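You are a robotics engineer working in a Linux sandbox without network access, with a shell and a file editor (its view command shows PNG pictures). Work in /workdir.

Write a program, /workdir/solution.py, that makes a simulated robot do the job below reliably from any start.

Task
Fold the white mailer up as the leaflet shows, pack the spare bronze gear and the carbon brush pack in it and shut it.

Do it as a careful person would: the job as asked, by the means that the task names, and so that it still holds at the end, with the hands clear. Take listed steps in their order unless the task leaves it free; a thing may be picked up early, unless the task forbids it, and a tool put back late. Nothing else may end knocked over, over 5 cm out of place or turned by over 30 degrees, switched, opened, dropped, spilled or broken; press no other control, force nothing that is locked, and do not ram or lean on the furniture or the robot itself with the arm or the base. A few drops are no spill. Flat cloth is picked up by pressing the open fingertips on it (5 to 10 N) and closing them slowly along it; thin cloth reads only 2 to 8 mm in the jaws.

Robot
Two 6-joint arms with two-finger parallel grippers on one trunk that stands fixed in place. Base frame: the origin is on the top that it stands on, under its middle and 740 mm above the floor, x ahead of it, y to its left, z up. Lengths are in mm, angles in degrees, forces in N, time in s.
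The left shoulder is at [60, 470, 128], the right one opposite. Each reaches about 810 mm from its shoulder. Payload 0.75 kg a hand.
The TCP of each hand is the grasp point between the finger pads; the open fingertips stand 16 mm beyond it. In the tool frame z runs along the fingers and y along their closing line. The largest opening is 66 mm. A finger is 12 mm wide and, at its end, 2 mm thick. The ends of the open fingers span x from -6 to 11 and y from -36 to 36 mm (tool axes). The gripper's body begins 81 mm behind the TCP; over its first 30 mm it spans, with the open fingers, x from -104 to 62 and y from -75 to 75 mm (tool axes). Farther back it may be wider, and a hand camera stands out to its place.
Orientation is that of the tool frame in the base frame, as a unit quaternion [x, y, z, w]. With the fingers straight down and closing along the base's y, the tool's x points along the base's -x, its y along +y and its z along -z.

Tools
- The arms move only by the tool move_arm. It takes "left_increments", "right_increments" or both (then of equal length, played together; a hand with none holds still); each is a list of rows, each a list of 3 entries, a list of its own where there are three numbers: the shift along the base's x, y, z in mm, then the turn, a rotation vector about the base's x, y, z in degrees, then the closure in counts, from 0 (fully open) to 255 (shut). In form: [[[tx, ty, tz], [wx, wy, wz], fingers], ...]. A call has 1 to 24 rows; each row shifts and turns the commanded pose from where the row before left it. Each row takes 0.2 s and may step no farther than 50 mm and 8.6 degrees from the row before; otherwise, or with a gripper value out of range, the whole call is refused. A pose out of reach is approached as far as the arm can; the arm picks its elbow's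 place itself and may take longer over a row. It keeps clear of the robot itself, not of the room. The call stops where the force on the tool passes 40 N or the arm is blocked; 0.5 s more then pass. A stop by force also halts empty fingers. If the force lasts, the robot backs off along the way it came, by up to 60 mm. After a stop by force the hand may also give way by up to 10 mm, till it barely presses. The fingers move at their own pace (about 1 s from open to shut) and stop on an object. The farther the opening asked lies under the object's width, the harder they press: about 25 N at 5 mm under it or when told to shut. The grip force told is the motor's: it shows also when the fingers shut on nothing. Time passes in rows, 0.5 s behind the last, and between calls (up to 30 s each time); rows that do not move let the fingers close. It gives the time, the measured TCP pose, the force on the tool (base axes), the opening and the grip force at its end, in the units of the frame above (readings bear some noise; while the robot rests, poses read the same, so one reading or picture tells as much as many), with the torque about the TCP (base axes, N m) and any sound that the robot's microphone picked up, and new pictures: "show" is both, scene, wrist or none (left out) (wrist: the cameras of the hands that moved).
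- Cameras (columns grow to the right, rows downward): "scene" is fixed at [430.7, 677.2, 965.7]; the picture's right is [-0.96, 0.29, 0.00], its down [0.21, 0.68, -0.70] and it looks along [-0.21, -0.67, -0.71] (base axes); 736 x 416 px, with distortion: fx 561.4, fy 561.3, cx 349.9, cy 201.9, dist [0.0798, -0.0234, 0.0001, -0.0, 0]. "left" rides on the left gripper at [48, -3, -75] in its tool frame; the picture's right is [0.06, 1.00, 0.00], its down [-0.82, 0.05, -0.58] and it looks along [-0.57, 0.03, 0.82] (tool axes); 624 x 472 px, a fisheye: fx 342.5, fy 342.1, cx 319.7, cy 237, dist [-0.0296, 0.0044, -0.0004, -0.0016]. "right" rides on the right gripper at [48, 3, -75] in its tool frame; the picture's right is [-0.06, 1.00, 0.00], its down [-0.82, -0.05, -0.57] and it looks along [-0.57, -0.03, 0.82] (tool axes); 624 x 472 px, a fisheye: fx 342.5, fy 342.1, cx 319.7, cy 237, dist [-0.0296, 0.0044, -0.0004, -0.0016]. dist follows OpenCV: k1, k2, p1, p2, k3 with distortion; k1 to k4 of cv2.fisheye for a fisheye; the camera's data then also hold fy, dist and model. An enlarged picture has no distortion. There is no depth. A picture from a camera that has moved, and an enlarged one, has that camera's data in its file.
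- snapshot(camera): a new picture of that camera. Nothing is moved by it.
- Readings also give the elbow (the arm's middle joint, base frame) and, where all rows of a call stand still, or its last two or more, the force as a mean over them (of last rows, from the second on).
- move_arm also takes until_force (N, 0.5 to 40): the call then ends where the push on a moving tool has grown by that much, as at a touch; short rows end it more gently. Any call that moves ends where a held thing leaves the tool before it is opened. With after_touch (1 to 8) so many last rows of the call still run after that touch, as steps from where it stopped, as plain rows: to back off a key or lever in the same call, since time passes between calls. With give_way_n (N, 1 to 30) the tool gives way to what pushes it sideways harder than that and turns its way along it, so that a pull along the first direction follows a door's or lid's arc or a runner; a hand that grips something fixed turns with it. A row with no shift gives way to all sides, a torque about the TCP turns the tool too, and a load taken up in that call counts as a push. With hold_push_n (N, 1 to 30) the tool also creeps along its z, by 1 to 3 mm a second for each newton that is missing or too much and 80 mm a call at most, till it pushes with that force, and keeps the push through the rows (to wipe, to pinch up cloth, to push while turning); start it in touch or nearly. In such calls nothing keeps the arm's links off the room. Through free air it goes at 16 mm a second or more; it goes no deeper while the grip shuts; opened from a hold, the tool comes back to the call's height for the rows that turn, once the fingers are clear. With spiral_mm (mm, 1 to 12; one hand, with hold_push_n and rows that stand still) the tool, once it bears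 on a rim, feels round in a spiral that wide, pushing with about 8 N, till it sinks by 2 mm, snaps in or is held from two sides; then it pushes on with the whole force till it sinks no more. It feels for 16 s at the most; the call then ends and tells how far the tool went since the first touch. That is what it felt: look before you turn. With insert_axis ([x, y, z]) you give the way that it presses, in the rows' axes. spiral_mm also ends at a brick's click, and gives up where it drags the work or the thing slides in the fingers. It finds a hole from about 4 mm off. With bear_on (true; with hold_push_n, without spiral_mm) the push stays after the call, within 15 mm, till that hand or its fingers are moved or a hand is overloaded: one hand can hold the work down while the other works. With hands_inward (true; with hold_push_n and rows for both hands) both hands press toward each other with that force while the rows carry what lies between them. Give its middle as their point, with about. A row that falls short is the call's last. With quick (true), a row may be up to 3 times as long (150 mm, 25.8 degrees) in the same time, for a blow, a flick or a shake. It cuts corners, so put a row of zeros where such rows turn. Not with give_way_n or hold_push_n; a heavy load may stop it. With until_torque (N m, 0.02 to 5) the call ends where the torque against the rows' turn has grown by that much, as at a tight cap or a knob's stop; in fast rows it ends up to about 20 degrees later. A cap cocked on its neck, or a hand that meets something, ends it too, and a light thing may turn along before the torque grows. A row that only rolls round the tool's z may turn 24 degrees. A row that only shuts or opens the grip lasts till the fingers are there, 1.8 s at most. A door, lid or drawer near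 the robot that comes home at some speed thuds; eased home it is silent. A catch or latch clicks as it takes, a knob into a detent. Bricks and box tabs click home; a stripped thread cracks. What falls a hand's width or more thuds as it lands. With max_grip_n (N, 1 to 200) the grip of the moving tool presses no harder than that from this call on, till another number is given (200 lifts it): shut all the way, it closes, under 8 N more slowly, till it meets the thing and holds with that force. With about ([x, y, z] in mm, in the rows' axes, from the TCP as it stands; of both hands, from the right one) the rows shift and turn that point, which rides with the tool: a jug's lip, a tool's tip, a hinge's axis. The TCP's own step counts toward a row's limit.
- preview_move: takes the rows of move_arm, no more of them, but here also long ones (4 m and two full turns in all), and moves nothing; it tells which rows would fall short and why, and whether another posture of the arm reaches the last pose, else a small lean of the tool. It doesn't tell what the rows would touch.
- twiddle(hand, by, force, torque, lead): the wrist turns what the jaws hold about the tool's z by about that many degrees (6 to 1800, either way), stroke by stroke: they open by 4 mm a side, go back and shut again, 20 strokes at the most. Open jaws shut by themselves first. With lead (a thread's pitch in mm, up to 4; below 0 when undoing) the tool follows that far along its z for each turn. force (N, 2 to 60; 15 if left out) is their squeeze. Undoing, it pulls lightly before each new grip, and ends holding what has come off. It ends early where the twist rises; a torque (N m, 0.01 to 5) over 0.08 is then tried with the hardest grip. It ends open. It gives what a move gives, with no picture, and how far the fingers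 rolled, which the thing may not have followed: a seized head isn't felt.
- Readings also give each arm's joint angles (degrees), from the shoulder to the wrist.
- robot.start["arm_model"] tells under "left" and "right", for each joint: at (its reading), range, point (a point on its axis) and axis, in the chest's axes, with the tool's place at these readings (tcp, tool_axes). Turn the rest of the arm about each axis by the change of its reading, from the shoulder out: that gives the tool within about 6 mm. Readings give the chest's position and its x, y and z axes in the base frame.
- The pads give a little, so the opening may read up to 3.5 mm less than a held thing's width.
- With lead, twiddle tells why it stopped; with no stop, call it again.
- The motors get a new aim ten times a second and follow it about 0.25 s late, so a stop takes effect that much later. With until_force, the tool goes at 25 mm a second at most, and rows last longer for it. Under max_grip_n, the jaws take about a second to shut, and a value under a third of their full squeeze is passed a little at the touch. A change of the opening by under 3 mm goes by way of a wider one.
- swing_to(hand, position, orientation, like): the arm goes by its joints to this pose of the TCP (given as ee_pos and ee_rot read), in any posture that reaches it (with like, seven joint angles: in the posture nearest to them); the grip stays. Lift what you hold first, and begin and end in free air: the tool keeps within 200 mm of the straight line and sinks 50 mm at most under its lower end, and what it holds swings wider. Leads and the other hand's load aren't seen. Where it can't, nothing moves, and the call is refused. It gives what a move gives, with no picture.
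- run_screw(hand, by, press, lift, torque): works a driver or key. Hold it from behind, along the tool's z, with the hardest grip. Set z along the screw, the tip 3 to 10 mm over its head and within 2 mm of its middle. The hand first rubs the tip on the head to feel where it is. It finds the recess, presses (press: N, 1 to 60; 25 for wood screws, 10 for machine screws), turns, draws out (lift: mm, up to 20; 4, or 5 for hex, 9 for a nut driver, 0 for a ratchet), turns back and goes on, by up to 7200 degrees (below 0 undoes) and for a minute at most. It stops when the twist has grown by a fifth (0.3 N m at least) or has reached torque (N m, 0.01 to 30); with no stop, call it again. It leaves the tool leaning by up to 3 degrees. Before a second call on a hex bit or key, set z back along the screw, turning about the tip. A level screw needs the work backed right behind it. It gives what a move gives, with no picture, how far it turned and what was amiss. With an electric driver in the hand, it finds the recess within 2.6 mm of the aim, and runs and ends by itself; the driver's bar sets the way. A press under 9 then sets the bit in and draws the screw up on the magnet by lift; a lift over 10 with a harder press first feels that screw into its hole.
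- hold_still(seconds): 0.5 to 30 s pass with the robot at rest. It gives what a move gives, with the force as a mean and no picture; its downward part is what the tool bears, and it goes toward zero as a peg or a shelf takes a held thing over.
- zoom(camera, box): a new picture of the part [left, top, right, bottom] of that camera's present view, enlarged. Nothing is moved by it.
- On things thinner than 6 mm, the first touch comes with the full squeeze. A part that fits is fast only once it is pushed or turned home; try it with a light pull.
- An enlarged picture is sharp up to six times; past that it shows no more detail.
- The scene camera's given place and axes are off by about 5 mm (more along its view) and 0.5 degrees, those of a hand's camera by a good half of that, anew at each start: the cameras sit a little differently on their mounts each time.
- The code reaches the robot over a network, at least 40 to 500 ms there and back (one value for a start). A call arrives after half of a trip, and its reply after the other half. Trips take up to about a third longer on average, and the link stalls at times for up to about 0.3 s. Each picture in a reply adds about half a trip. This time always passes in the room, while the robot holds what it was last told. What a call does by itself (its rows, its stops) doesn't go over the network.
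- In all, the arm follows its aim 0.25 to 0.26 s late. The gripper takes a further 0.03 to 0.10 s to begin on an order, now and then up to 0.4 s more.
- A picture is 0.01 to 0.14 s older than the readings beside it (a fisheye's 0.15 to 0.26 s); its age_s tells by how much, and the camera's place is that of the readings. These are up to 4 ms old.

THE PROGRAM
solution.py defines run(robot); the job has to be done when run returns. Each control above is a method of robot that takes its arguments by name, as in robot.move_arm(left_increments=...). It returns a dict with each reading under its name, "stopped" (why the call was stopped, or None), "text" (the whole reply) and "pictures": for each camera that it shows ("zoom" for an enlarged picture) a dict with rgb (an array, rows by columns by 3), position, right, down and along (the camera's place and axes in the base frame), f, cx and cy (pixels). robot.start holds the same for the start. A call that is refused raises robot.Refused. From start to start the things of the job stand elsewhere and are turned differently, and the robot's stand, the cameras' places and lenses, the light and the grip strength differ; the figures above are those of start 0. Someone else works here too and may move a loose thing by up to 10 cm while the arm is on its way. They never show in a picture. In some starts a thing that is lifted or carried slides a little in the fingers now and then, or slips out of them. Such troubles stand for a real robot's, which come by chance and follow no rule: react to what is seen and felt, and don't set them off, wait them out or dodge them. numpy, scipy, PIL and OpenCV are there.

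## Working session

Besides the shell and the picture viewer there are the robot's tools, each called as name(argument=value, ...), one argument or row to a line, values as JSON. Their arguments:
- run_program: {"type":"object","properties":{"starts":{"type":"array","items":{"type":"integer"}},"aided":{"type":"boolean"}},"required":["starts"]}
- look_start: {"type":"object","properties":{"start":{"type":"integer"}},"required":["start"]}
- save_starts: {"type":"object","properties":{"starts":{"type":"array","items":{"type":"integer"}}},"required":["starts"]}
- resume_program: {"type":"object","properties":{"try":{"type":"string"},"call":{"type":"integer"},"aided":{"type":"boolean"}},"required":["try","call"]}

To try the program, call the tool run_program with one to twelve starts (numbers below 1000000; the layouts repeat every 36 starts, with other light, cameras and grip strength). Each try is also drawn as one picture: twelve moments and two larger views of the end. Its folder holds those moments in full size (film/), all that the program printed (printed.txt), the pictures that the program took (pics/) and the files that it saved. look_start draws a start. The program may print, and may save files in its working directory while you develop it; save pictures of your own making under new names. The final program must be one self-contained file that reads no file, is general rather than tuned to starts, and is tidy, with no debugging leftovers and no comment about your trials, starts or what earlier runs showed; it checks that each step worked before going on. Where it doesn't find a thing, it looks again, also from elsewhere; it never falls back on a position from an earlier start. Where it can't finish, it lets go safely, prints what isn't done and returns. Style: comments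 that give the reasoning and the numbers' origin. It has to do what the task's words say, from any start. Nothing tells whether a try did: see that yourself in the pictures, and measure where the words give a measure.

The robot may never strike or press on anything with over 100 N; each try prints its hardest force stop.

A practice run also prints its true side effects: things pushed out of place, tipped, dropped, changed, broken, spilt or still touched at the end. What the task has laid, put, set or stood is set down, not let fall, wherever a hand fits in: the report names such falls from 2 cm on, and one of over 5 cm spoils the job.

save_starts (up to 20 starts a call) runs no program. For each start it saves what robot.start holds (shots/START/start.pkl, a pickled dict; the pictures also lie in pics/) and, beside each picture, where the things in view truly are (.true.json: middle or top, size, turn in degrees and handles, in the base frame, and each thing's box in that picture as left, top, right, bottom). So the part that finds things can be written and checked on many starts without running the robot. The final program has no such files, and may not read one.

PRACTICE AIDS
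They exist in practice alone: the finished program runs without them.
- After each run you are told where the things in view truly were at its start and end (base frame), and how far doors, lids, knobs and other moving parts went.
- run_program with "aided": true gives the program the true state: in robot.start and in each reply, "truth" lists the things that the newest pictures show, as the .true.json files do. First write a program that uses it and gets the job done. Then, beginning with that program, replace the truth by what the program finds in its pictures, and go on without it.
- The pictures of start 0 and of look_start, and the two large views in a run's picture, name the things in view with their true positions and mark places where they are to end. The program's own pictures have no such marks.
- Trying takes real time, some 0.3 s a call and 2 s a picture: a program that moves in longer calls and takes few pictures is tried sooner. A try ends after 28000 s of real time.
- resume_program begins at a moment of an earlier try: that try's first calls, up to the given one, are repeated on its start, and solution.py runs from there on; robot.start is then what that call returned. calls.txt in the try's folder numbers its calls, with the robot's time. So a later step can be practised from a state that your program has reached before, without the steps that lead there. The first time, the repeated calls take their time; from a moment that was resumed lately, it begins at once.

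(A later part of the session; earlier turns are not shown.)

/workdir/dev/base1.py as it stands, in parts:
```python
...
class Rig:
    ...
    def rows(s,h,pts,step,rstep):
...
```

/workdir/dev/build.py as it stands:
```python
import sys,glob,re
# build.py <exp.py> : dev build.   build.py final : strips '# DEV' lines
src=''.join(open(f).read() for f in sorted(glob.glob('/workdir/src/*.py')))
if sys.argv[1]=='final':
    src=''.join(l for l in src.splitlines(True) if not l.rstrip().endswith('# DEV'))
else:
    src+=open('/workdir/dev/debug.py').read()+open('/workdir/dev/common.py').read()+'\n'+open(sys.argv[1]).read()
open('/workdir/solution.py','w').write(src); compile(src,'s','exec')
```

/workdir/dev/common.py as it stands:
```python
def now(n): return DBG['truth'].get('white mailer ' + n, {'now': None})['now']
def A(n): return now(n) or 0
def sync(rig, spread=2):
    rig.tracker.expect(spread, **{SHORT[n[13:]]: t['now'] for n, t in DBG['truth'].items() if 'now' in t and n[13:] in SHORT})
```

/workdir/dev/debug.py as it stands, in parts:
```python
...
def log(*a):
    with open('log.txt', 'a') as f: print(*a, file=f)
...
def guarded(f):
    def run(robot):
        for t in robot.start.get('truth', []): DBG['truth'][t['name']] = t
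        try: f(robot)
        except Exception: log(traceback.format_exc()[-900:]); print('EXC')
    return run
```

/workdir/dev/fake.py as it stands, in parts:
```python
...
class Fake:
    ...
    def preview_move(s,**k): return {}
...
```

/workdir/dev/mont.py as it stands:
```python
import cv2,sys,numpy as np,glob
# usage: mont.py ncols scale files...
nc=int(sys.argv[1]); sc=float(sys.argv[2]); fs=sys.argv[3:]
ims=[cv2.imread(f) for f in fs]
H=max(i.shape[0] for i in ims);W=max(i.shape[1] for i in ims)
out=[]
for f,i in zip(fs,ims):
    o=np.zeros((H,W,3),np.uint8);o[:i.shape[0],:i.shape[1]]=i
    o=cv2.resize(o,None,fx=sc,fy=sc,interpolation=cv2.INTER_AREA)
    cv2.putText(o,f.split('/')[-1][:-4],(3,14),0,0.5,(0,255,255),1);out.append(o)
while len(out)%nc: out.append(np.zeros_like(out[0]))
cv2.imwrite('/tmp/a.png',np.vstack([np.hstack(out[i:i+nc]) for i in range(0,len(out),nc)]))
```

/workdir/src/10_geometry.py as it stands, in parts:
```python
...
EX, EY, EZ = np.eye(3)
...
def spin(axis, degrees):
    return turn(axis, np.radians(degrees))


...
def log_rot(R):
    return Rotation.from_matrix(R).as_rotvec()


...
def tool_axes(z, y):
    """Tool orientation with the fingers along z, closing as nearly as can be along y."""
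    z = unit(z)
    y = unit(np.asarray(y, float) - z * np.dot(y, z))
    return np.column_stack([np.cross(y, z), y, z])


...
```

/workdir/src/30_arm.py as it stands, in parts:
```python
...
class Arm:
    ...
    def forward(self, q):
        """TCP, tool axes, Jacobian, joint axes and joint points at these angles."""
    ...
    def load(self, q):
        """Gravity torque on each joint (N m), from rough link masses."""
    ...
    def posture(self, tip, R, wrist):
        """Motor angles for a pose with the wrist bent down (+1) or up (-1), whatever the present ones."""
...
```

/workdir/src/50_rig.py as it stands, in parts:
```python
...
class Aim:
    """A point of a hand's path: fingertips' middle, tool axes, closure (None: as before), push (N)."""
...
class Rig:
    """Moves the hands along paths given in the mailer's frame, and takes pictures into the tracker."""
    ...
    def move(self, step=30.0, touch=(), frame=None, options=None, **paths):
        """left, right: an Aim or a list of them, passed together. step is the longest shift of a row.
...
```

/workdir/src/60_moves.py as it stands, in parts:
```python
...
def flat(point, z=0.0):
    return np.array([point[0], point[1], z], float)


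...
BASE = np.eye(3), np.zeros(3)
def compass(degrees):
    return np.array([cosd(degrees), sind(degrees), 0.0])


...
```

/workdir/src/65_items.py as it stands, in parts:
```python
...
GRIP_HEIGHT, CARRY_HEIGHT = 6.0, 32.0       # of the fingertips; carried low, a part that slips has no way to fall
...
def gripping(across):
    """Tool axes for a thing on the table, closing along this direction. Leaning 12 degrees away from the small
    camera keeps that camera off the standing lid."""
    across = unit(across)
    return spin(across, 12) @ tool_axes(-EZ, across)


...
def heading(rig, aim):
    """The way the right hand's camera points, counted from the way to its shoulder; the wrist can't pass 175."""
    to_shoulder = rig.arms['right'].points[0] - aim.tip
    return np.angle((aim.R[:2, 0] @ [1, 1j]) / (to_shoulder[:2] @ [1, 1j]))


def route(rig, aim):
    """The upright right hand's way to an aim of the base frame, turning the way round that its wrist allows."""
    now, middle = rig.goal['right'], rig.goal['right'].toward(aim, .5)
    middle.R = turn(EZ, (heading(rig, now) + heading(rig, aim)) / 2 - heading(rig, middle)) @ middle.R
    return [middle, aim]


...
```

```bash
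cd /workdir; cp -r src bak/src_087; grep -H "NOTE" runs/087_start*/log.txt | grep -v "NOTE done" | sed 's/runs.087_start//; s/.log.txt//' | cut -c1-120; for s in 307 319; do echo; f=runs/087_start$s/log.txt; n=$(grep -n "checkpoint wings" $f | tail -1 | cut -d: -f1); sed -n "$((n-3)),\$p" $f | cut -c1-230; done
```

```text
306:NOTE brace 85 89 true 83.7 89.5 shift 0.0
307:NOTE brace 82 91 true 81.2 91.4 shift 0.0
307:NOTE brace 88 83 true 89.6 80.1 shift -2.5
309:NOTE brace 89 84 true 89.7 82.4 shift 0.0
310:NOTE brace 84 91 true 84.0 90.5 shift 0.0
310:NOTE brace 89 83 true 89.4 80.5 shift -1.9
311:NOTE brace 88 90 true 88.2 88.7 shift 0.0
311:NOTE shove
312:NOTE brace 88 89 true 88.5 88.3 shift 0.0
312:NOTE shove
315:NOTE brace 90 83 true 90.8 79.9 shift 0.0
317:NOTE brace 86 86 true 86.0 85.1 shift 0.0
317:NOTE shove
319:NOTE brace 86 92 true 85.6 91.9 shift 0.0
319:NOTE brace 90 81 true 91.4 80.4 shift -1.6
319:NOTE brace 85 88 true 84.9 87.3 shift 0.3
319:NOTE ear again back
319:NOTE shove
321:NOTE brace 87 90 true 86.5 89.6 shift 0.0
323:NOTE brace 84 91 true 83.7 90.0 shift 0.0
323:NOTE brace 88 86 true 88.7 83.4 shift -1.8
323:NOTE the brush pack the brush pack lies where the hand cannot take it
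323:NOTE the brush pack the brush pack lies where the hand cannot take it
323:NOTE the brush pack the brush pack lies where the hand cannot take it
332:NOTE brace 86 90 true 86.3 89.0 shift 0.0

#395 match left 125/132 ok (222.7,-0.3) y91.2 sd[1.1 1. ] front=85~0 back=86~0 flap=65~4 fe+=89~0 be+=90~0 o+=89~0 t+=86~0 i+=93~0 w+=96~3 fe-=90~0 be-=90~0 o-=89~0 t-=86~0 i-=93~0 w-=98~5 | 
#395 match right 108/131 ok (222.4,0.0) y91.1 sd[0.8 0.9] front=85~0 back=86~0 flap=65~4 fe+=89~0 be+=90~0 o+=89~0 t+=86~0 i+=93~0 w+=95~3 fe-=90~0 be-=90~0 o-=89~0 t-=86~0 i-=93~0 w-=103~2 | 
#396 see zoom | 
== checkpoint wings call 396 684s M(221,2) y92 back=85 front=85 be-=89 fe-=89 i-=85 w-=104 o-=90 t-=94 be+=89 fe+=89 i+=85 w+=94 o+=90 t+=94 flap=62
#397 689s/1334 L[86.9 11.1 79.9] e[-0.6 -0.9 -0.6] F[2 1 4] w55.0 R[ 10.2  82.1 120.3] e[ 0.2  0.9 -1.5] F[ 0 -1  4] | 
#398 692s/1339 L[79.  14.9 61.2] e[ 1.5  2.9 -5.3] F[-4  0 20] w55.0 | M(221,2,2) y92 t0 w+=96
== checkpoint p call 398 692s M(221,2) y92 back=85 front=85 be-=89 fe-=89 i-=85 w-=103 o-=90 t-=94 be+=89 fe+=89 i+=84 w+=96 o+=89 t+=95 flap=62
#399 695s/1351 R[ 12.  -16.7 115.9] e[2.  0.8 1.9] F[-9  3  0] w53.8 | M(222,2,2) y92 t1 t+=95 i+=84 back=91 w+=94 lid=41 flap=70
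#400 698s/1358 R[ 10.7 -18.7 108.5] e[  0.7 -10.2   5.9] F[-8  3  2] w34.3 | M(222,2,2) y92 t0 lid=47 flap=107
== checkpoint q call 400 698s M(222,2) y92 back=91 front=85 be-=89 fe-=89 i-=85 w-=103 o-=90 t-=94 lid=47 be+=89 fe+=89 i+=84 w+=95 o+=89 t+=95 flap=107
#401 701s/1367 R[  8.4 -30.2  73.6] e[-1.6 -9.1  1.1] F[-8  5  2] w34.3 | M(221,2,1) y92 t0 w+=107 lid=70 flap=113
#402 see zoom | 
#403 704s/1377 R[ 11.5 -33.5  80.5] e[1.5 6.5 5.1] F[ 8 -4  5] w60.1 | flap=100
#404 704s/1380 R[ 11.8 -36.6  79. ] e[1.8 7.5 7.4] F[ 4 -3  7] | w+=118 lid=74 flap=100
#405 see zoom | 
== checkpoint s call 405 704s M(221,2) y92 back=91 front=85 be-=89 fe-=89 i-=85 w-=103 o-=90 t-=94 lid=74 be+=89 fe+=89 i+=84 w+=118 o+=90 t+=96 flap=99
#406 707s/1389 R[ 10.8 -42.2 143.8] e[0.8 1.9 2.2] F[ 3 -2 -6] | w+=110 lid=71
#407 710s/1395 R[-150.7  -22.3  129.5] e[-0.7 -2.3 -0.5] F[ 8 -6  0] | 
#408 711s/1400 L[76.  13.4 91. ] e[-1.5  1.4 -0.5] F[ 0  1 -9] w55.0 | M(221,2,2) y91 t0 w+=99 lid=35 flap=64
#409 714s/1404 L[150.7 -21.7  94.9] e[ 0.7 -1.7 -0.1] F[ 6  5 -2] | w+=94
#410 715s/1406 L[159.7 -18.4  96.2] e[-0.3  1.6  1.2] F[-10  -5  -1] R[-159.3  -20.7   94.5] e[ 0.7 -0.7 -0.5] F[ 0 -1  5] | 
   doubt lid flap [91, 0, 15, 30, 45, 60, 91] [  0 -89 -60  -6 -24 -28  -4]
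#413 match left 122/155 ok (222.3,0.9) y91.1 sd[1.1 1.1] front=85~0 back=92~0 lid=84~0 flap=88~7 fe+=89~0 be+=90~0 o+=89~0 t+=86~0 i+=93~0 w+=95~3 fe-=90~0 be-=90~0 o-=89~0 t-=86~0 i-=93~0 w-=103~2 | 
#413 match right 98/141 ok (221.9,0.8) y90.9 sd[0.8 0.9] front=85~0 back=92~0 lid=84~0 flap=88~5 fe+=89~0 be+=90~0 o+=89~0 t+=86~0 i+=93~0 w+=95~3 fe-=90~0 be-=90~0 o-=89~0 t-=86~0 i-=93~0 w-=103~2 | 
== checkpoint lid call 413 717s M(221,2) y91 back=91 front=85 be-=89 fe-=89 i-=85 w-=103 o-=90 t-=94 lid=35 be+=89 fe+=89 i+=84 w+=94 o+=90 t+=95 flap=64
#414 722s/1418 L[264.1  -3.9 234.5] e[-0.1 -1.4 -0.5] F[ 4  7 -5] R[-265.4    5.8  235.4] e[ 0.3 -0.4  0.4] F[-5  6 -5] | 
NOTE done

#400 match left 122/133 ok (233.3,1.7) y90.7 sd[1.1 1. ] front=85~0 back=86~0 flap=65~4 fe+=89~0 be+=90~0 o+=89~0 t+=86~0 i+=93~0 w+=97~3 fe-=90~0 be-=89~0 o-=89~0 t-=86~0 i-=93~0 w-=98~4 | 
#400 match right 131/144 ok (233.2,2.1) y90.6 sd[0.8 0.9] front=85~0 back=86~0 flap=65~4 fe+=89~0 be+=90~0 o+=89~0 t+=86~0 i+=93~0 w+=97~3 fe-=90~0 be-=89~0 o-=89~0 t-=86~0 i-=93~0 w-=102~2 | 
#401 see zoom | 
== checkpoint wings call 401 803s M(240,3) y92 back=85 front=85 be-=89 fe-=89 i-=84 w-=103 o-=90 t-=95 lid=5 be+=89 fe+=89 i+=84 w+=96 o+=90 t+=95 flap=64
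NOTE shove
#402 807s/1565 L[ 80.3 -14.8  77.1] e[0.3 0.2 0.3] F[8 4 2] R[-79.6 -13.4  76.5] e[ 0.4  1.6 -0.3] F[-8  6  0] | 
#403 809s/1568 L[ 82.2 -14.4  61.3] e[ 2.2  0.6 -0.5] F[ 2  2 10] R[-80.5 -16.3  61.9] e[-0.5 -1.3  0.1] F[ 3 -5 14] | M(240,3,1) y92 t0
#404 811s/1575 L[105.    7.4  53. ] e[ 5.3  9.3 -8.9] F[-9 -6 -3] R[-52.3 -67.8  62.5] e[-3.  -7.6  0.7] F[-11  10  11] | M(263,19,2) y112 t0 t-=94 i-=85
#405 813s/1578 L[ 89.9 -16.   79.8] e[ 1.9 -1.7 -0.2] F[ 0  1 -8] R[-86.6 -18.1  82.3] e[-0.3 -1.8  2.3] F[ 1 -1 -6] | M(263,20,1) y112 t0
#406 816s/1581 L[160.3 -18.6  94.7] e[ 0.3  1.4 -0.3] F[-9  0 -2] R[-160.5  -20.6   95.1] e[-0.5 -0.6  0.1] F[  4 -13   0] | 
#409 match left 103/122 ok (256.8,18.8) y112.1 sd[1.  1.1] front=85~0 back=86~0 flap=65~4 fe+=89~0 be+=90~0 o+=89~0 t+=86~0 i+=93~0 w+=97~3 fe-=90~0 be-=89~0 o-=89~0 t-=86~0 i-=93~0 w-=102~2 | 
#409 match right 130/140 ok (256.6,19.0) y111.9 sd[0.7 0.9] front=85~0 back=86~0 flap=65~4 fe+=89~0 be+=90~0 o+=89~0 t+=86~0 i+=93~0 w+=97~3 fe-=89~0 be-=89~0 o-=89~0 t-=86~0 i-=93~0 w-=102~1 | 
#410 see zoom | 
== checkpoint shoved call 410 817s M(263,20) y112 back=85 front=85 be-=89 fe-=89 i-=85 w-=103 o-=90 t-=94 lid=5 be+=89 fe+=89 i+=84 w+=96 o+=90 t+=95 flap=64
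#411 822s/1595 L[ 80.3 -14.   76.1] e[ 0.3  1.  -0.7] F[9 2 1] R[-80.2 -13.9  75.6] e[-0.2  1.1 -1.2] F[-5 10  0] | 
#412 824s/1597 L[ 81.3 -15.1  61.2] e[ 1.3 -0.1 -0.6] F[-6 -2  9] R[-79.8 -15.2  62.5] e[ 0.2 -0.2  0.7] F[ 1 -4 16] | 
#413 827s/1607 L[71.3  2.9 61.3] e[ 0.1  2.9 -0.5] F[9 2 6] R[-77.7  63.6  62. ] e[-0.4  3.8  0.2] F[  2 -10   4] | M(219,4,1) y91 t0 fe+=91 t+=94 i+=85
#414 829s/1611 L[ 82.2 -15.9  89.6] e[ 1.  -0.8  1.2] F[ 0  1 -7] R[-80.  -15.5  88.3] e[-0.3 -0.3  0. ] F[ 0  0 -7] | M(219,3,1) y90 t0 fe+=89
#415 831s/1614 L[158.4 -20.6  95.7] e[-1.6 -0.6  0.7] F[-8 -7  0] R[-159.7  -20.    95. ] e[ 0.3 -0.  -0. ] F[ 9 -7  0] | 
#418 match left 110/128 ok (212.5,2.4) y89.5 sd[1.1 1. ] front=85~0 back=86~0 flap=65~4 fe+=89~0 be+=90~0 o+=89~0 t+=86~0 i+=93~0 w+=97~2 fe-=89~0 be-=89~0 o-=89~0 t-=86~0 i-=93~0 w-=102~1 | 
#418 match right 131/145 ok (212.3,2.8) y89.5 sd[0.7 0.8] front=85~0 back=86~0 flap=65~4 fe+=89~0 be+=90~0 o+=89~0 t+=86~0 i+=93~0 w+=97~2 fe-=89~0 be-=89~0 o-=89~0 t-=86~0 i-=93~0 w-=102~1 | 
#419 839s/1626 L[87.  11.4 81.1] e[-0.5 -0.6  0.6] F[1 1 5] w55.0 R[ 10.3  82.4 120.1] e[ 0.3  1.4 -1.6] F[1 0 4] | lid=-0
#420 841s/1631 L[79.2 15.5 61.1] e[ 1.7  3.5 -5.4] F[-3 -1 21] w55.0 | M(219,4,2) y90 t1 w+=99
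== checkpoint p call 420 841s M(219,4) y90 back=85 front=85 be-=89 fe-=89 i-=85 w-=103 o-=90 t-=94 be+=89 fe+=89 i+=84 w+=99 o+=90 t+=95 flap=64
#421 845s/1643 R[ 12.1 -16.3 115.4] e[2.1 1.4 1.3] F[-11   4  -1] w53.1 | M(220,4,2) y91 t0 t+=96 back=91 i+=84 w+=96 lid=41 flap=68
#422 848s/1651 R[  9.9 -19.4 107.2] e[ -0.1 -10.6   4.6] F[-8  4  2] w32.2 | M(220,4,1) y91 t0 lid=47 flap=107
== checkpoint q call 422 848s M(220,4) y91 back=91 front=85 be-=89 fe-=89 i-=85 w-=103 o-=90 t-=94 lid=47 be+=89 fe+=89 i+=84 w+=96 o+=90 t+=96 flap=107
   ! stopped in row 1 (right hand): the held thing left the tool; the commanded pose is now the measured one
#424 853s/1665 R[  8.4 -27.4  72. ] e[-1.6 -6.2 -0.5] F[-9  6  3] w35.2 L[78.9 15.  60.9] e[ 1.4  3.  -5.6] F[-5  0 16] w55.0 | M(219,5,1) y90 t0 w+=108 lid=70 flap=116
#425 see zoom | 
#426 856s/1675 R[ 10.2 -31.4  79.3] e[0.2 8.8 3.8] F[ 8 -4  4] w60.6 | w+=110 lid=71 flap=100
#427 858s/1679 R[ 10.3 -34.4  78.1] e[ 0.3 10.   6.4] F[4 0 7] | w+=121 lid=74 flap=100
#428 see zoom | 
== checkpoint s call 428 858s M(219,5) y90 back=91 front=85 be-=89 fe-=89 i-=85 w-=103 o-=90 t-=94 lid=74 be+=89 fe+=89 i+=84 w+=121 o+=90 t+=96 flap=100
#429 861s/1687 R[ 10.  -40.2 141. ] e[-0.   4.2 -0.6] F[ 2 -1 -7] | w+=116 lid=73
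#430 864s/1692 R[-149.5  -20.5  129.7] e[ 0.5 -0.5 -0.3] F[ 9 -5 -2] | 
#431 866s/1696 L[77.5  7.4 96.1] e[-0.  -4.6  4.6] F[ 1  1 -9] w55.0 | M(219,4,2) y89 t0 w+=96 lid=42 flap=66
#432 869s/1699 L[148.7 -18.9  96.5] e[-1.3  1.1  1.5] F[ 6  6 -2] | 
#433 870s/1701 L[159.3 -19.9  96.4] e[-0.7  0.1  1.4] F[-8 -6 -2] R[-160.2  -21.    94.8] e[-0.2 -1.  -0.2] F[ 1 -1  5] | 
   doubt lid flap [91, 0, 15, 30, 45, 60, 91] [  0 -94 -60 -21 -25 -47  -3]
#436 match left 124/161 ok (213.1,3.2) y88.8 sd[1.2 1.1] front=85~0 back=92~0 lid=85~0 flap=88~7 fe+=89~0 be+=90~0 o+=89~0 t+=86~0 i+=93~0 w+=97~2 fe-=89~0 be-=89~0 o-=89~0 t-=86~0 i-=93~0 w-=102~1 | 
#436 match right 103/136 ok (212.8,3.1) y88.6 sd[0.8 0.8] front=85~0 back=92~0 lid=84~0 flap=88~7 fe+=89~0 be+=90~0 o+=89~0 t+=86~0 i+=93~0 w+=97~2 fe-=89~0 be-=89~0 o-=89~0 t-=86~0 i-=93~0 w-=102~1 | 
== checkpoint lid call 436 872s M(219,4) y89 back=91 front=85 be-=89 fe-=89 i-=85 w-=103 o-=90 t-=94 lid=42 be+=89 fe+=89 i+=84 w+=96 o+=90 t+=96 flap=66
#437 878s/1712 L[260.8  -1.1 235.2] e[-1.2 -0.2  0.2] F[ 5  8 -6] R[-267.6  -13.9  235.3] e[ 0.3 -0.2  0.3] F[-6  6 -6] | 
NOTE done
```

```bash
cd /workdir; cat src/65_items.py
```

```text
# ---------------------------------------------------------------- the gear and the brush pack
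# The hand's outermost points, from the fingertips' middle: cameras, rail, fingers, wrist (tool axes).
HAND_POINTS = np.array([(62, 0, -85), (-118, 0, -90), (-118, 0, -150), (0, 76, -87), (0, -76, -87), (0, 55, -45), (0, -55, -45),
                        (0, 38, -5), (0, -38, -5), (0, 0, -200)], float)
GRIP_HEIGHT, CARRY_HEIGHT = 6.0, 32.0       # of the fingertips; carried low, a part that slips has no way to fall
PARKING = ((250, -335), (165, -320), (255, -425), (60, -300), (-10, -300))      # beside the work, before the right arm


def gripping(across):
    """Tool axes for a thing on the table, closing along this direction. Leaning 12 degrees away from the small
    camera keeps that camera off the standing lid."""
    across = unit(across)
    return spin(across, 12) @ tool_axes(-EZ, across)


def mailer_points(tracker, x=None):
    M, origin = tracker.frame(x)
    return np.vstack([np.c_[CUT_EDGES[name][::3, :2], np.zeros(len(CUT_EDGES[name][::3]))] @ (M @ R).T + M @ t + origin
                      for name, (R, t) in panel_poses(tracker.angles(x)).items()])


def room(rig, part, tip, R):
    """How far the open right hand stays from the mast, the leaflet, its own arm's foot, the mailer and the other part."""
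    p = tip + HAND_POINTS @ R.T
    card = mailer_points(rig.tracker)
    gaps = [np.hypot(p[:, 0], p[:, 1]) - np.where(p[:, 2] < 70, 50, 30),
            np.maximum(p[:, 0] + 45 + .4 * p[:, 2], np.abs(p[:, 1]) - 260),
            np.linalg.norm((p - rig.arms['right'].points[0])[:, :2], axis=1) - 75,
            np.linalg.norm(p[:, None] - card[card[:, 2] > 10], axis=2).ravel()]
    gaps += [np.linalg.norm(p - flat(place, 8), axis=1) - 28 for name, place in rig.places.items() if name != part.name]
    return np.concatenate(gaps).min()


def heading(rig, aim):
    """The way the right hand's camera points, counted from the way to its shoulder; the wrist can't pass 175."""
    to_shoulder = rig.arms['right'].points[0] - aim.tip
    return np.angle((aim.R[:2, 0] @ [1, 1j]) / (to_shoulder[:2] @ [1, 1j]))


def route(rig, aim):
    """The upright right hand's way to an aim of the base frame, turning the way round that its wrist allows."""
    now, middle = rig.goal['right'], rig.goal['right'].toward(aim, .5)
    middle.R = turn(EZ, (heading(rig, now) + heading(rig, aim)) / 2 - heading(rig, middle)) @ middle.R
    return [middle, aim]


def travel(rig, aim, step=30.0):
    rig.move(step, frame=BASE, right=route(rig, aim))


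def best_grip(rig, part, tip, ways, height):
    """Of these closing directions, the tool axes with the most room and the least twist of the wrist.

    The hand comes at this height. Near its own shoulder the robot refuses some of them, or all (None).
    """
    def twist(R):
        return abs(np.degrees(heading(rig, Aim(tip, R))))

    grips = sorted((gripping(compass(way)) for way in ways), key=lambda R: twist(R) / 30 - min(room(rig, part, tip, R), 25))
    return next((R for R in grips if twist(R) < 158 and rig.allows('right', route(rig, Aim(flat(tip, height), R)) + [Aim(tip, R)])), None)


def seek(rig, part):
    """Look for a part from above, from more than one place: the fingers hide some of each view."""
    rig.places.pop(part.name, None)
    lift(rig, 235, 'right')
    for x, y in ((220, 265), (130, 220), (290, 330), (290, 120)):
        travel(rig, overlooking('right', x, y))
        note_parts(rig, rig.picture('right'), 'right')
        if part.name in rig.places:
            return
    note_parts(rig, rig.picture('scene'), 'scene')
    if part.name not in rig.places:
        raise Trouble(f'the {part.name} is not to be seen')


def pick(rig, part):
    """Take a part up. It is looked at again from just above, as someone may have moved it meanwhile."""
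    for _ in range(8):
        if part.name not in rig.places:
            seek(rig, part)
        place = rig.places.pop(part.name)
        tip, yaw, width = flat(place, GRIP_HEIGHT), np.degrees(place[2]), part.width
        R = best_grip(rig, part, tip, (yaw + 90, yaw - 90) if part is PACK else range(0, 360, 20), 75)
        if part is PACK and (R is None or room(rig, part, tip, R) < 8):       # by its ends, if that leaves more room
            other = best_grip(rig, part, tip, (yaw, yaw + 180), 75)
            if other is not None and (R is None or room(rig, part, tip, R) < room(rig, part, tip, other)):
                R, width = other, 51
        if R is None:
            raise Trouble(f'the {part.name} lies where the hand cannot take it')
        travel(rig, Aim(flat(place, 75), R, OPEN))
        note_parts(rig, rig.picture('right'), 'right')
        seen = rig.places.get(part.name)
        if seen is None or np.linalg.norm((seen - place)[:2]) > 15 or abs(np.sin(seen[2] - place[2])) > .3:
            continue
        R = turn(EZ, np.arctan(np.tan(seen[2] - place[2]))) @ R
        rig.move(frame=BASE, right=Aim(flat(seen, 32), R))
        del rig.places[part.name]
        rig.move(frame=BASE, step=8, right=Aim(flat(seen, GRIP_HEIGHT), R))
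        if abs(rig.grip('right', SHUT) - width) < 6:
            rig.carrying = width
            rig.move(frame=BASE, step=12, right=Aim(flat(seen, CARRY_HEIGHT), R))
            return
        rig.grip('right', OPEN)
        lift(rig, 75, 'right')
    raise Trouble(f'the {part.name} could not be picked up')


def holds(rig):
    return abs(rig.arms['right'].width - rig.carrying) < 8


def set_down(rig, part, height, opening):
    """Lower what the right hand carries until it stands on something at this height, and let go."""
    if not holds(rig):
        raise Trouble(f'the {part.name} has slipped out of the fingers')
    goal = rig.goal['right']
    rig.move(frame=BASE, step=15, right=Aim(flat(goal.tip, height + GRIP_HEIGHT + 10), goal.R))
    rig.move(frame=BASE, step=4, touch=HANDS, right=Aim(flat(goal.tip, height + GRIP_HEIGHT - 1), goal.R))
    rig.carrying = False
    rig.grip('right', closure(opening))


def park(rig, part, in_the_way=lambda place: False):
    """Set a carried part down on a free spot beside the work."""
    for spot in np.array(PARKING, float):
        if in_the_way(spot) or any(np.linalg.norm(other[:2] - spot) < 80 for other in rig.places.values()):
            continue
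        R = best_grip(rig, part, flat(spot, GRIP_HEIGHT), range(0, 360, 20), CARRY_HEIGHT)
        if R is not None:
            travel(rig, Aim(flat(spot, CARRY_HEIGHT), R), 22)
            yaw = (np.arctan2(R[1, 1], R[0, 1]) + np.pi / 2 * (rig.carrying < 44)) * (part is PACK)
            set_down(rig, part, 0, 66)
            rig.places[part.name] = np.array([*spot, yaw])
            lift(rig, 75, 'right')
            return
    raise Trouble(f'there is no free spot for the {part.name}')


def clear_away(rig, places):
    """Put the parts aside that lie where the blank will pass, on its way through these places (x, y, yaw)."""
    x, swept = rig.tracker.x.copy(), []
    for a, b in zip([x[PLACE].copy()] + places, places):
        for t in np.linspace(0, 1, 6):
            x[PLACE] = a + t * (np.array(b) - a)
            swept.append(mailer_points(rig.tracker, x)[:, :2])

    def in_the_way(place):          # 30 mm for the part, 40 for a slanting finger; the hand must later turn clear of the lid
        return np.linalg.norm(np.vstack(swept) - place[:2], axis=1).min() < 70 or place[1] > -260

    for part in PARTS:
        if part.name not in rig.places:
            seek(rig, part)
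    for part in PARTS * 3:
        if part.name not in rig.places:
            seek(rig, part)
        if in_the_way(rig.places[part.name]):
            pick(rig, part)
            park(rig, part, in_the_way)


def in_box(rig, part):
    if part.name not in rig.places:
        return False
    M, origin = rig.tracker.frame()
    return np.all(np.abs(M.T @ (flat(rig.places[part.name]) - origin)) < (70, 45, 1))


def pack(rig, part):
    """Set a part down in its half of the box."""
    R, beside = gripping(EX), (-235, -25)
    fetch_box(rig)
    rig.move(left=Aim((215, -20, 95), leaning('left', 25, 0, 45)), right=Aim(flat(beside, 100), R))
    pick(rig, part)
    if rig.carrying != part.width:          # held by its ends, it leaves no room for the fingers in the box
        park(rig, part)
        pick(rig, part)
    travel(rig, Aim(flat(beside, CARRY_HEIGHT), R).moved(*rig.tracker.frame()), 22)
    rig.move(step=22, right=[Aim(point, R) for point in ((-170, -25, 60), (-125, -25, 92), (-60, -25, 92), (part.berth, -2, 90))])
    set_down(rig, part, CARD, part.width + 9)
    lift(rig, 92, 'right')


def look_for_parts(rig, doubts=()):
    """See what lies in the box, from just above it."""
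    rig.move(right=Aim((0, -25, 100), gripping(EX), OPEN))
    note_parts(rig, rig.picture('right'), 'right')
    rig.move(right=Aim((-150, -25, 100), gripping(EX)))
    rig.tracker.may_have_slid(2, 1)
    look_in(rig, doubts)
```

```bash
cd /workdir; for f in runs/087_start*/log.txt; do echo -n "${f:14:3} "; grep -B1 "checkpoint p call" $f | head -1 | cut -c1-75 | tr '\n' ' '; grep -B2 "checkpoint s call" $f | head -1 | cut -c1-100; done; f=runs/087_start323/log.txt; n=$(grep -n "checkpoint gear" $f | tail -1 | cut -d: -f1); sed -n "$((n)),$((n+10))p" $f | cut -c1-200; grep -n "pack" runs/085_start287/log.txt runs/086_start287/log.txt | head; cat src/30_arm.py | sed -n 60,141p; ls dev
```

```text
306 #401 754s/1421 L[79.2 15.1 60.8] e[ 1.7  3.1 -5.7] F[-4  0 21] w54.9 |  #410 772s/1471 R[ 11.9 -42.8  61.9] e[1.9 4.4 2.6] F[ 3  0 15] | 
307 #398 692s/1339 L[79.  14.9 61.2] e[ 1.5  2.9 -5.3] F[-4  0 20] w55.0 | M(22 #404 704s/1380 R[ 11.8 -36.6  79. ] e[1.8 7.5 7.4] F[ 4 -3  7] | w+=118 lid=74 flap=100
309 #352 722s/1339 L[79.4 15.6 61.2] e[ 1.9  3.6 -5.3] F[ 0  0 20] w54.9 |  #361 740s/1388 R[ 11.2 -38.9  62.4] e[1.2 5.6 3.2] F[-2  2 16] | 
310 #414 706s/1459 L[80.7 15.4 62.2] e[ 3.2  3.4 -4.3] F[ 2  2 25] w55.2 | M(22 #423 723s/1508 R[ 10.8 -38.5  62.4] e[0.8 5.7 3.2] F[ 2  0 14] | M(224,11,1) y89 t0
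311 #386 664s/1287 L[79.9 15.2 60.8] e[ 2.4  3.2 -5.7] F[-1 -2 19] w55.0 | M(21 #395 680s/1332 R[ 11.8 -40.1  61.8] e[1.8 7.  2.5] F[-3  2 15] | 
312 #394 779s/1560 L[80.2 14.7 61.8] e[ 2.7  2.7 -4.7] F[ 1  3 23] w55.0 |  #403 796s/1615 R[ 10.7 -40.5  63. ] e[0.7 6.1 3.7] F[-3  1 19] | 
315 #379 739s/1482 L[79.6 15.3 62.8] e[ 2.1  3.3 -3.7] F[ 0  1 21] w55.6 |  #388 757s/1532 R[ 11.2 -41.2  61.7] e[1.2 4.  2.5] F[ 0  0 17] | 
317 #399 722s/1397 L[79.7 14.8 61.4] e[ 2.2  2.8 -5.1] F[-3  1 18] w55.0 |  #408 739s/1444 R[ 11.9 -39.2  61.7] e[1.9 5.9 2.5] F[-2  0 17] | 
319 #420 841s/1631 L[79.2 15.5 61.1] e[ 1.7  3.5 -5.4] F[-3 -1 21] w55.0 | M(21 #427 858s/1679 R[ 10.3 -34.4  78.1] e[ 0.3 10.   6.4] F[4 0 7] | w+=121 lid=74 flap=100
321 #369 649s/1287 L[80.2 15.9 61.7] e[ 2.7  3.9 -4.8] F[-1  0 21] w54.7 |  #378 665s/1336 R[ 11.8 -45.   61.8] e[1.8 2.4 2.5] F[-4  2 14] | 
323 332 #337 611s/1219 L[80.3 13.9 62. ] e[ 2.8  1.9 -4.5] F[-1 -1 23] w55.0 |  #346 627s/1266 R[ 10.  -41.1  62.1] e[0.  6.4 2.8] F[-2  1 18] | 
== checkpoint gear call 310 569s M(226,5) y92 back=85 front=85 be-=89 fe-=89 i-=84 o-=90 t-=95 be+=89 fe+=89 i+=84 o+=90 t+=95
#311 573s/1134 L[215.  -19.7  95.2] e[-0.   0.3  0.2] F[-8 -5 -2] R[-235.2  -24.8   99.8] e[-0.2  0.2 -0.2] F[-7  7 -3] | 
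NOTE the brush pack the brush pack lies where the hand cannot take it
#316 574s/1137 L[215.2 -19.5  95.2] e[ 0.2  0.2 -0. ] F[-2  0 -4] | 
#317 575s/1138 R[-235.1  -25.1  100. ] e[ 0.1 -0.   0.1] F[-3  1 -2] | 
#318 578s/1140 R[-234.9  -40.2  179.2] e[ 0.1  0.3 -0.1] F[ 0  0 -7] | 
#319 580s/1143 R[-234.4  -39.7  179.6] e[0.4 0.6 0.4] F[ 6 -8  4] | 
#320 581s/1144 R[-233.7  -20.6  178.8] e[ 1.1 -0.6 -0.4] F[ 6 -8  4] | 
#321 583s/1147 L[246.8 -21.2 169.2] e[-0.  -1.1  0.1] F[-2 -1 -6] | 
#322 585s/1149 L[247.1 -21.5 168.7] e[ 0.3 -0.3 -0.4] F[ 4  4 -4] | 
#323 586s/1150 L[246.8 -19.3 169.5] e[-0.   0.7  0.4] F[-4 -5  0] | 
runs/085_start287/log.txt:26:   spot right brush pack [ 133.  -363.    15.4] 0.99 gear [  52. -269.    0.] 0.50
runs/085_start287/log.txt:30:   spot right gear [  53. -269.    0.] 0.94 brush pack [ 132.  -363.    15.4] 0.99
runs/085_start287/log.txt:307:   spot right gear [  53. -269.    0.] 1.00 brush pack [ 133.  -360.    17.1] 0.57
runs/086_start287/log.txt:26:   spot right brush pack [ 133.  -362.    16.3] 0.99 gear [  52. -269.    0.] 0.48
runs/086_start287/log.txt:30:   spot right brush pack [ 132.  -362.    16.3] 0.98 gear [  52. -268.    0.] 0.93
    def load(self, q):
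        """Gravity torque on each joint (N m), from rough link masses."""
        p, R, _, axes, at = self.forward(q)
        mass = np.array([0, 0.8, 0.32, 0.41, 0.12, 0.6])
        centre = np.array([at[0], .3 * at[1] + .7 * at[2], .5 * (at[2] + at[3]), .3 * at[3] + .7 * at[4], at[5],
                           p + R @ [-15, 0, -85]])
        beyond = np.cumsum(mass[::-1])[::-1]
        lever = np.cumsum((mass[:, None] * centre)[::-1], 0)[::-1] - beyond[:, None] * at
        return -9.81e-3 * (lever[:, 1] * axes[:, 0] - lever[:, 0] * axes[:, 1])

    def error(self, q, calibration=None):
        """True joint angles less the motors' readings."""
        c = self.calibration if calibration is None else calibration
        return c[:6] + np.r_[0, c[6:10], 0] * self.load(q)

    def pose(self, q=None):
        """True place of the fingertips' middle and true tool axes."""
        q = self.q if q is None else q
        p, R = self.forward(q + self.error(q))[:2]
        return p + R @ TIP, R

    def solve(self, tip, R, q):
        """Motor angles near q that truly put the fingertips there; None where out of reach."""
        p, error = tip - R @ TIP, self.error(q)
        q = q.copy()
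        for i in range(40):
            p0, R0, J = self.forward(q + error)[:3]
            J = J * np.array([1, 1, 1, 200, 200, 200])[:, None]
            miss = np.r_[p - p0, 200 * log_rot(R @ R0.T)]
            if i > 1 and np.abs(miss).max() < 0.05:
                inside = np.all(q > self.limits[:, 0] + .02) and np.all(q < self.limits[:, 1] - .02)
                return q if inside else None
            step = np.linalg.solve(J.T @ J + 4 * np.eye(6), J.T @ miss)
            q += step * min(1.0, 0.3 / (np.abs(step).max() + 1e-12))
            if i % 4 == 0:
                error = self.error(q)
        return None

    def posture(self, tip, R, wrist):
        """Motor angles for a pose with the wrist bent down (+1) or up (-1), whatever the present ones."""
        toward = tip - 200 * R[:, 2] - self.points[0]
        for roll in (0, 1.5, -1.5):
            for twist in (0, 1.5, -1.5):
                q = self.solve(tip, R, np.array([np.arctan2(toward[1], toward[0]), .2, 2, roll, wrist, twist]))
                if q is not None and q[4] * wrist > 0:
                    return q
        return None

    def give(self, q, force):
        """How far the joints must be sent beyond q for the fingertips to push with that force."""
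        _, R, J = self.forward(q)[:3]
        return (J[:3] + np.cross(J[3:].T, R @ TIP).T).T @ force * 1e-3 / STIFFNESS

    def lead(self, q):
        load = self.load(q)
        return (DEAD_BAND + BAND_GROWTH * np.abs(load)) * self.side + SAG * load

    def row(self, q, grip):
        """The row of move_arm that brings the motors to q: the command leads by the dead band and the sag."""
        self.side = np.clip(self.side + (q - self.aim) / np.radians(0.08), -1, 1)
        self.aim, self.grip = q, grip
        p, R = self.forward(q + self.lead(q))[:2]
        shift, twist = p - self.command[0], np.degrees(log_rot(R @ self.command[1].T))
        share = min(1.0, 49.5 / (np.linalg.norm(shift) + 1e-9), 8.5 / (np.linalg.norm(twist) + 1e-9))
        self.command = (self.command[0] + share * shift, exp_rot(share * np.radians(twist)) @ self.command[1])
        return [(share * shift).tolist(), (share * twist).tolist(), int(round(grip))]

    def restart(self, hanging):
        """After a stop. A hand that rests on nothing has sagged below its new command by the time it is read."""
        self.command = self.forward(self.q + SAG * self.load(self.q))[:2] if hanging else self.reading
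        self.aim, self.side, self.trimmed = self.q.copy(), np.zeros(6), 0

    def trim(self, gain):
        """In free air the readings tell where the command lies; it is never told."""
        p, R = self.forward(self.q + self.lead(self.q))[:2]
        p0, R0 = self.command
        miss, self.miss = self.miss, p - p0
        if self.trimmed > 2 and np.linalg.norm(self.miss) > 5 and np.linalg.norm(self.miss - miss) > 3:
            return                          # it has met something, unless the same miss comes again
        self.trimmed += 1
        self.command = (p0 + gain * (p - p0), exp_rot(gain * log_rot(R @ R0.T)) @ R0)
        self.aim = self.q.copy()
base0.py
base1.py
bracestat.py
build.py
cam.py
clear.py
common.py
debug.py
dp.py
e1.py
e10.py
e11.py
e12.py
e13.py
e14.py
e15.py
e16.py
e17.py
e18.py
e19.py
e2.py
e20.py
e21.py
e22.py
e23.py
e24.py
e25.py
e26.py
e27.py
e28.py
e29.py
e3.py
e30.py
e4.py
e5.py
e6.py
e7.py
e8.py
e9.py
e_prev.py
ed.py
errfit.py
fake.py
fitcam.py
full.py
hemstat.py
kin.py
l.sh
last.sh
lidstat.py
model.py
mont.py
off.py
open.py
ortho.py
search.py
sum.py
```

```bash
cd /workdir; python3 dev/mont.py 2 1.0 runs/087_start307/m413_left.jpg runs/087_start307/m413_right.jpg 2>&1 | tail -1
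```

```text
(no output)
```

View /tmp/a.png

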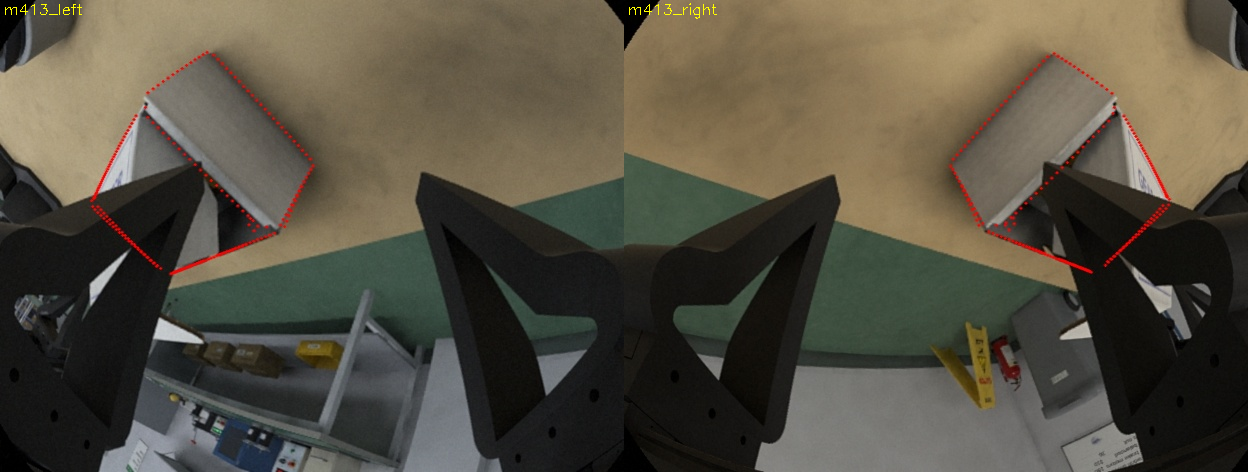

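```bash
cd /workdir; cat > dev/e31.py <<'E'
def probe(robot):
    rig = Rig(robot)
    rig.move(frame=BASE, right=Aim((240, -230, 100), gripping(-EY)))
    arm = rig.arms['right']
    for spot in ((133, -362), (100, -340), (170, -400), (150, -450)):
      tip = flat(spot, GRIP_HEIGHT)
      for way in (106, 286, 16, 196):
        o = []
        for lean in (-25, -12, 0, 12, 25, 38):
            R = spin(compass(way), lean) @ tool_axes(-EZ, compass(way))
            aims = route(rig, Aim(flat(tip, 75), R)) + [Aim(tip, R)]
            p0, R0 = arm.command; rows = []; why = None
            for k, aim in enumerate(aims):
                q = arm.posture(aim.tip, aim.R, 1)
                if q is None: why = f'ik{k}'; break
                p, R1 = arm.forward(q)[:2]
                rows.append([(p - p0).tolist(), np.degrees(log_rot(R1 @ R0.T)).tolist(), 0]); p0, R0 = p, R1
            if not why:
                r = robot.preview_move(right_increments=rows)
                bad = [k for k in r if 'fall short' in k]
                why = 'OK' if not bad else 'short'
                if bad and spot == (133, -362): log('      ', way, lean, r['text'][:330].replace('\n', ' / '))
            o.append(f'{lean}:{why}')
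        log(spot, way, 'heading', int(np.degrees(heading(rig, Aim(tip, gripping(compass(way)))))), *o)
    log('limits', np.degrees(arm.limits))
run = guarded(probe)
E
python3 dev/build.py dev/e31.py
```

```text
(no output)
```

run_program(
  starts=[323],
  aided=true,
)

```text
start 323: the program ran to its end; ended at 0 s after 0 calls; force stops 0; side effects: none; picture: runs/088_start323/film.png
truly, at the start (base frame, mm): white mailer middle [144.0, 60.0, 2.0], turned 122.0 degrees; spare bronze gear middle [57.0, -269.0, 8.0], turned -99.0 degrees; white mailer inside top [141.0, 58.0, 3.0], turned 122.0 degrees; carbon brush pack middle [139.0, -362.0, 9.0], turned -165.0 degrees; white mailer right front ear middle [156.0, 186.0, 2.0], turned to -0.0 degrees (shut 90.0, open 0.0)
truly, at the end (base frame, mm): white mailer middle [144.0, 60.0, 2.0], turned 122.0 degrees; spare bronze gear middle [57.0, -269.0, 8.0], turned -99.0 degrees; white mailer inside top [141.0, 58.0, 3.0], turned 122.0 degrees; carbon brush pack middle [139.0, -362.0, 9.0], turned -165.0 degrees; white mailer right front ear middle [156.0, 186.0, 2.0], turned to -0.0 degrees (shut 90.0, open 0.0)
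truly, parts that move: white mailer right front ear turns from 90 (shut) to 0 (open) degrees: -0 at the start, -0 to -0 on the way, -0 at the end
EXC
```

```bash
cd /workdir; grep -v "^   !" runs/088_start323/log.txt | cut -c1-330; grep -h "at the start" -r runs/08[0-7]*/printed.txt 2>/dev/null | head -1; ls shots | head -50 | tr '\n' ' '
```

```text
Traceback (most recent call last):
  File "solution.py", line 2142, in run
    try: f(robot)
         ~^^^^^^^
  File "solution.py", line 2152, in probe
    rig.move(frame=BASE, right=Aim((240, -230, 100), gripping(-EY)))
    ~~~~~~~~^^^^^^^^^^^^^^^^^^^^^^^^^^^^^^^^^^^^^^^^^^^^^^^^^^^^^^^^
  File "solution.py", line 798, in move
    raise Trouble(f'the {hand} hand cannot reach {np.round(aim.tip)}')
<run_path>.Trouble: the right hand cannot reach [ 278. -292.  151.]

0 1 10 11 12 13 14 15 16 17 18 19 2 20 21 22 23 24 25 26 27 28 29 3 30 31 32 33 34 35 4 5 6 7 8 9 
```

```bash
cd /workdir; sed -i 's/    rig.move(frame=BASE, right=Aim((240, -230, 100), gripping(-EY)))/    rig.move(frame=BASE, right=overlooking("right")); travel(rig, Aim((240, -230, 100), gripping(EY)))/' dev/e31.py; python3 dev/build.py dev/e31.py; python3 - <<'E'
import json,glob,numpy as np
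for s in range(36):
    T={}
    for f in glob.glob(f'/workdir/shots/{s}/pics/*.true.json')+glob.glob(f'/workdir/shots/{s}/*.true.json'):
        d=json.load(open(f)); d=d if isinstance(d,list) else d.get('things',d)
        for t in d: T[t['name']]=t
    o=[]
    for n in ('spare bronze gear','carbon brush pack'):
        if n in T:
            c=T[n].get('centre'); r=np.hypot(c[0]-60,c[1]+470)
            if r<200: o.append(f"{n[-4:]} {c[0]:.0f},{c[1]:.0f} yaw {T[n].get('yaw'):.0f} r{r:.0f}")
    if o: print(s,*o)
E
```

```text
4 pack 109,-278 yaw -34 r198
8 gear 59,-282 yaw -42 r188
14 gear 83,-320 yaw -109 r152 pack 230,-427 yaw -132 r175
17 pack 152,-339 yaw -165 r160
24 pack 166,-330 yaw 93 r176
33 pack 96,-293 yaw -30 r181
35 pack 139,-362 yaw -165 r134
```

run_program(
  starts=[323],
  aided=true,
)

```text
start 323: the program ran to its end; ended at 20 s after 91 calls; force stops 0; side effects: none; picture: runs/089_start323/film.png
truly, at the start (base frame, mm): white mailer middle [144.0, 60.0, 2.0], turned 122.0 degrees; spare bronze gear middle [57.0, -269.0, 8.0], turned -99.0 degrees; white mailer inside top [141.0, 58.0, 3.0], turned 122.0 degrees; carbon brush pack middle [139.0, -362.0, 9.0], turned -165.0 degrees; white mailer right front ear middle [156.0, 186.0, 2.0], turned to -0.0 degrees (shut 90.0, open 0.0)
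truly, at the end (base frame, mm): white mailer middle [144.0, 60.0, 2.0], turned 122.0 degrees; spare bronze gear middle [57.0, -269.0, 8.0], turned -99.0 degrees; white mailer inside top [141.0, 58.0, 3.0], turned 122.0 degrees; carbon brush pack middle [139.0, -362.0, 9.0], turned -165.0 degrees; white mailer left inner wall middle [237.0, -90.0, 2.0], turned to -0.0 degrees (shut 90.0, open 0.0); white mailer left wall top middle [220.0, -63.0, 2.0], turned to -0.0 degrees (shut 90.0, open 0.0); white mailer left back ear middle [132.0, -67.0, 2.0], turned to 0.0 degrees (shut 90.0, open 0.0); white mailer left outer wall middle [203.0, -36.0, 2.0], turned to -0.0 degrees (shut 90.0, open 0.0); white mailer left lid wing middle [62.0, -101.0, 2.0], turned to 0.0 degrees (shut 90.0, open 0.0); white mailer left front ear middle [262.0, 14.0, 2.0], turned to -0.0 degrees (shut 90.0, open 0.0); white mailer back wall middle [78.0, 18.0, 2.0], turned to -0.0 degrees (shut 90.0, open 0.0); white mailer lid middle [13.0, -22.0, 2.0], turned to -0.0 degrees (shut 90.0, open 0.0); white mailer tuck flap middle [-49.0, -60.0, 2.0], turned to -0.0 degrees (shut 90.0, open 0.0); white mailer front wall middle [210.0, 101.0, 2.0], turned to 0.0 degrees (shut 90.0, open 0.0); white mailer right lid wing middle [-36.0, 57.0, 2.0], turned to 0.0 degrees (shut 90.0, open 0.0); white mailer right back ear middle [26.0, 105.0, 2.0], turned to 0.0 degrees (shut 90.0, open 0.0)
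truly, parts that move: white mailer right front ear turns from 90 (shut) to 0 (open) degrees: -0 at the start, -0 to -0 on the way, -0 at the end; white mailer left inner wall turns from 90 (shut) to 0 (open) degrees: -0 at the start, -0 to -0 on the way, -0 at the end; white mailer left wall top turns from 90 (shut) to 0 (open) degrees: -0 at the start, -0 to -0 on the way, -0 at the end; white mailer left back ear turns from 90 (shut) to 0 (open) degrees: 0 at the start, 0 to 0 on the way, 0 at the end; white mailer left outer wall turns from 90 (shut) to 0 (open) degrees: -0 at the start, -0 to -0 on the way, -0 at the end; white mailer left lid wing turns from 90 (shut) to 0 (open) degrees: 0 at the start, 0 to 0 on the way, 0 at the end; white mailer left front ear turns from 90 (shut) to 0 (open) degrees: -0 at the start, -0 to -0 on the way, -0 at the end; white mailer back wall turns from 90 (shut) to 0 (open) degrees: -0 at the start, -0 to -0 on the way, -0 at the end
```

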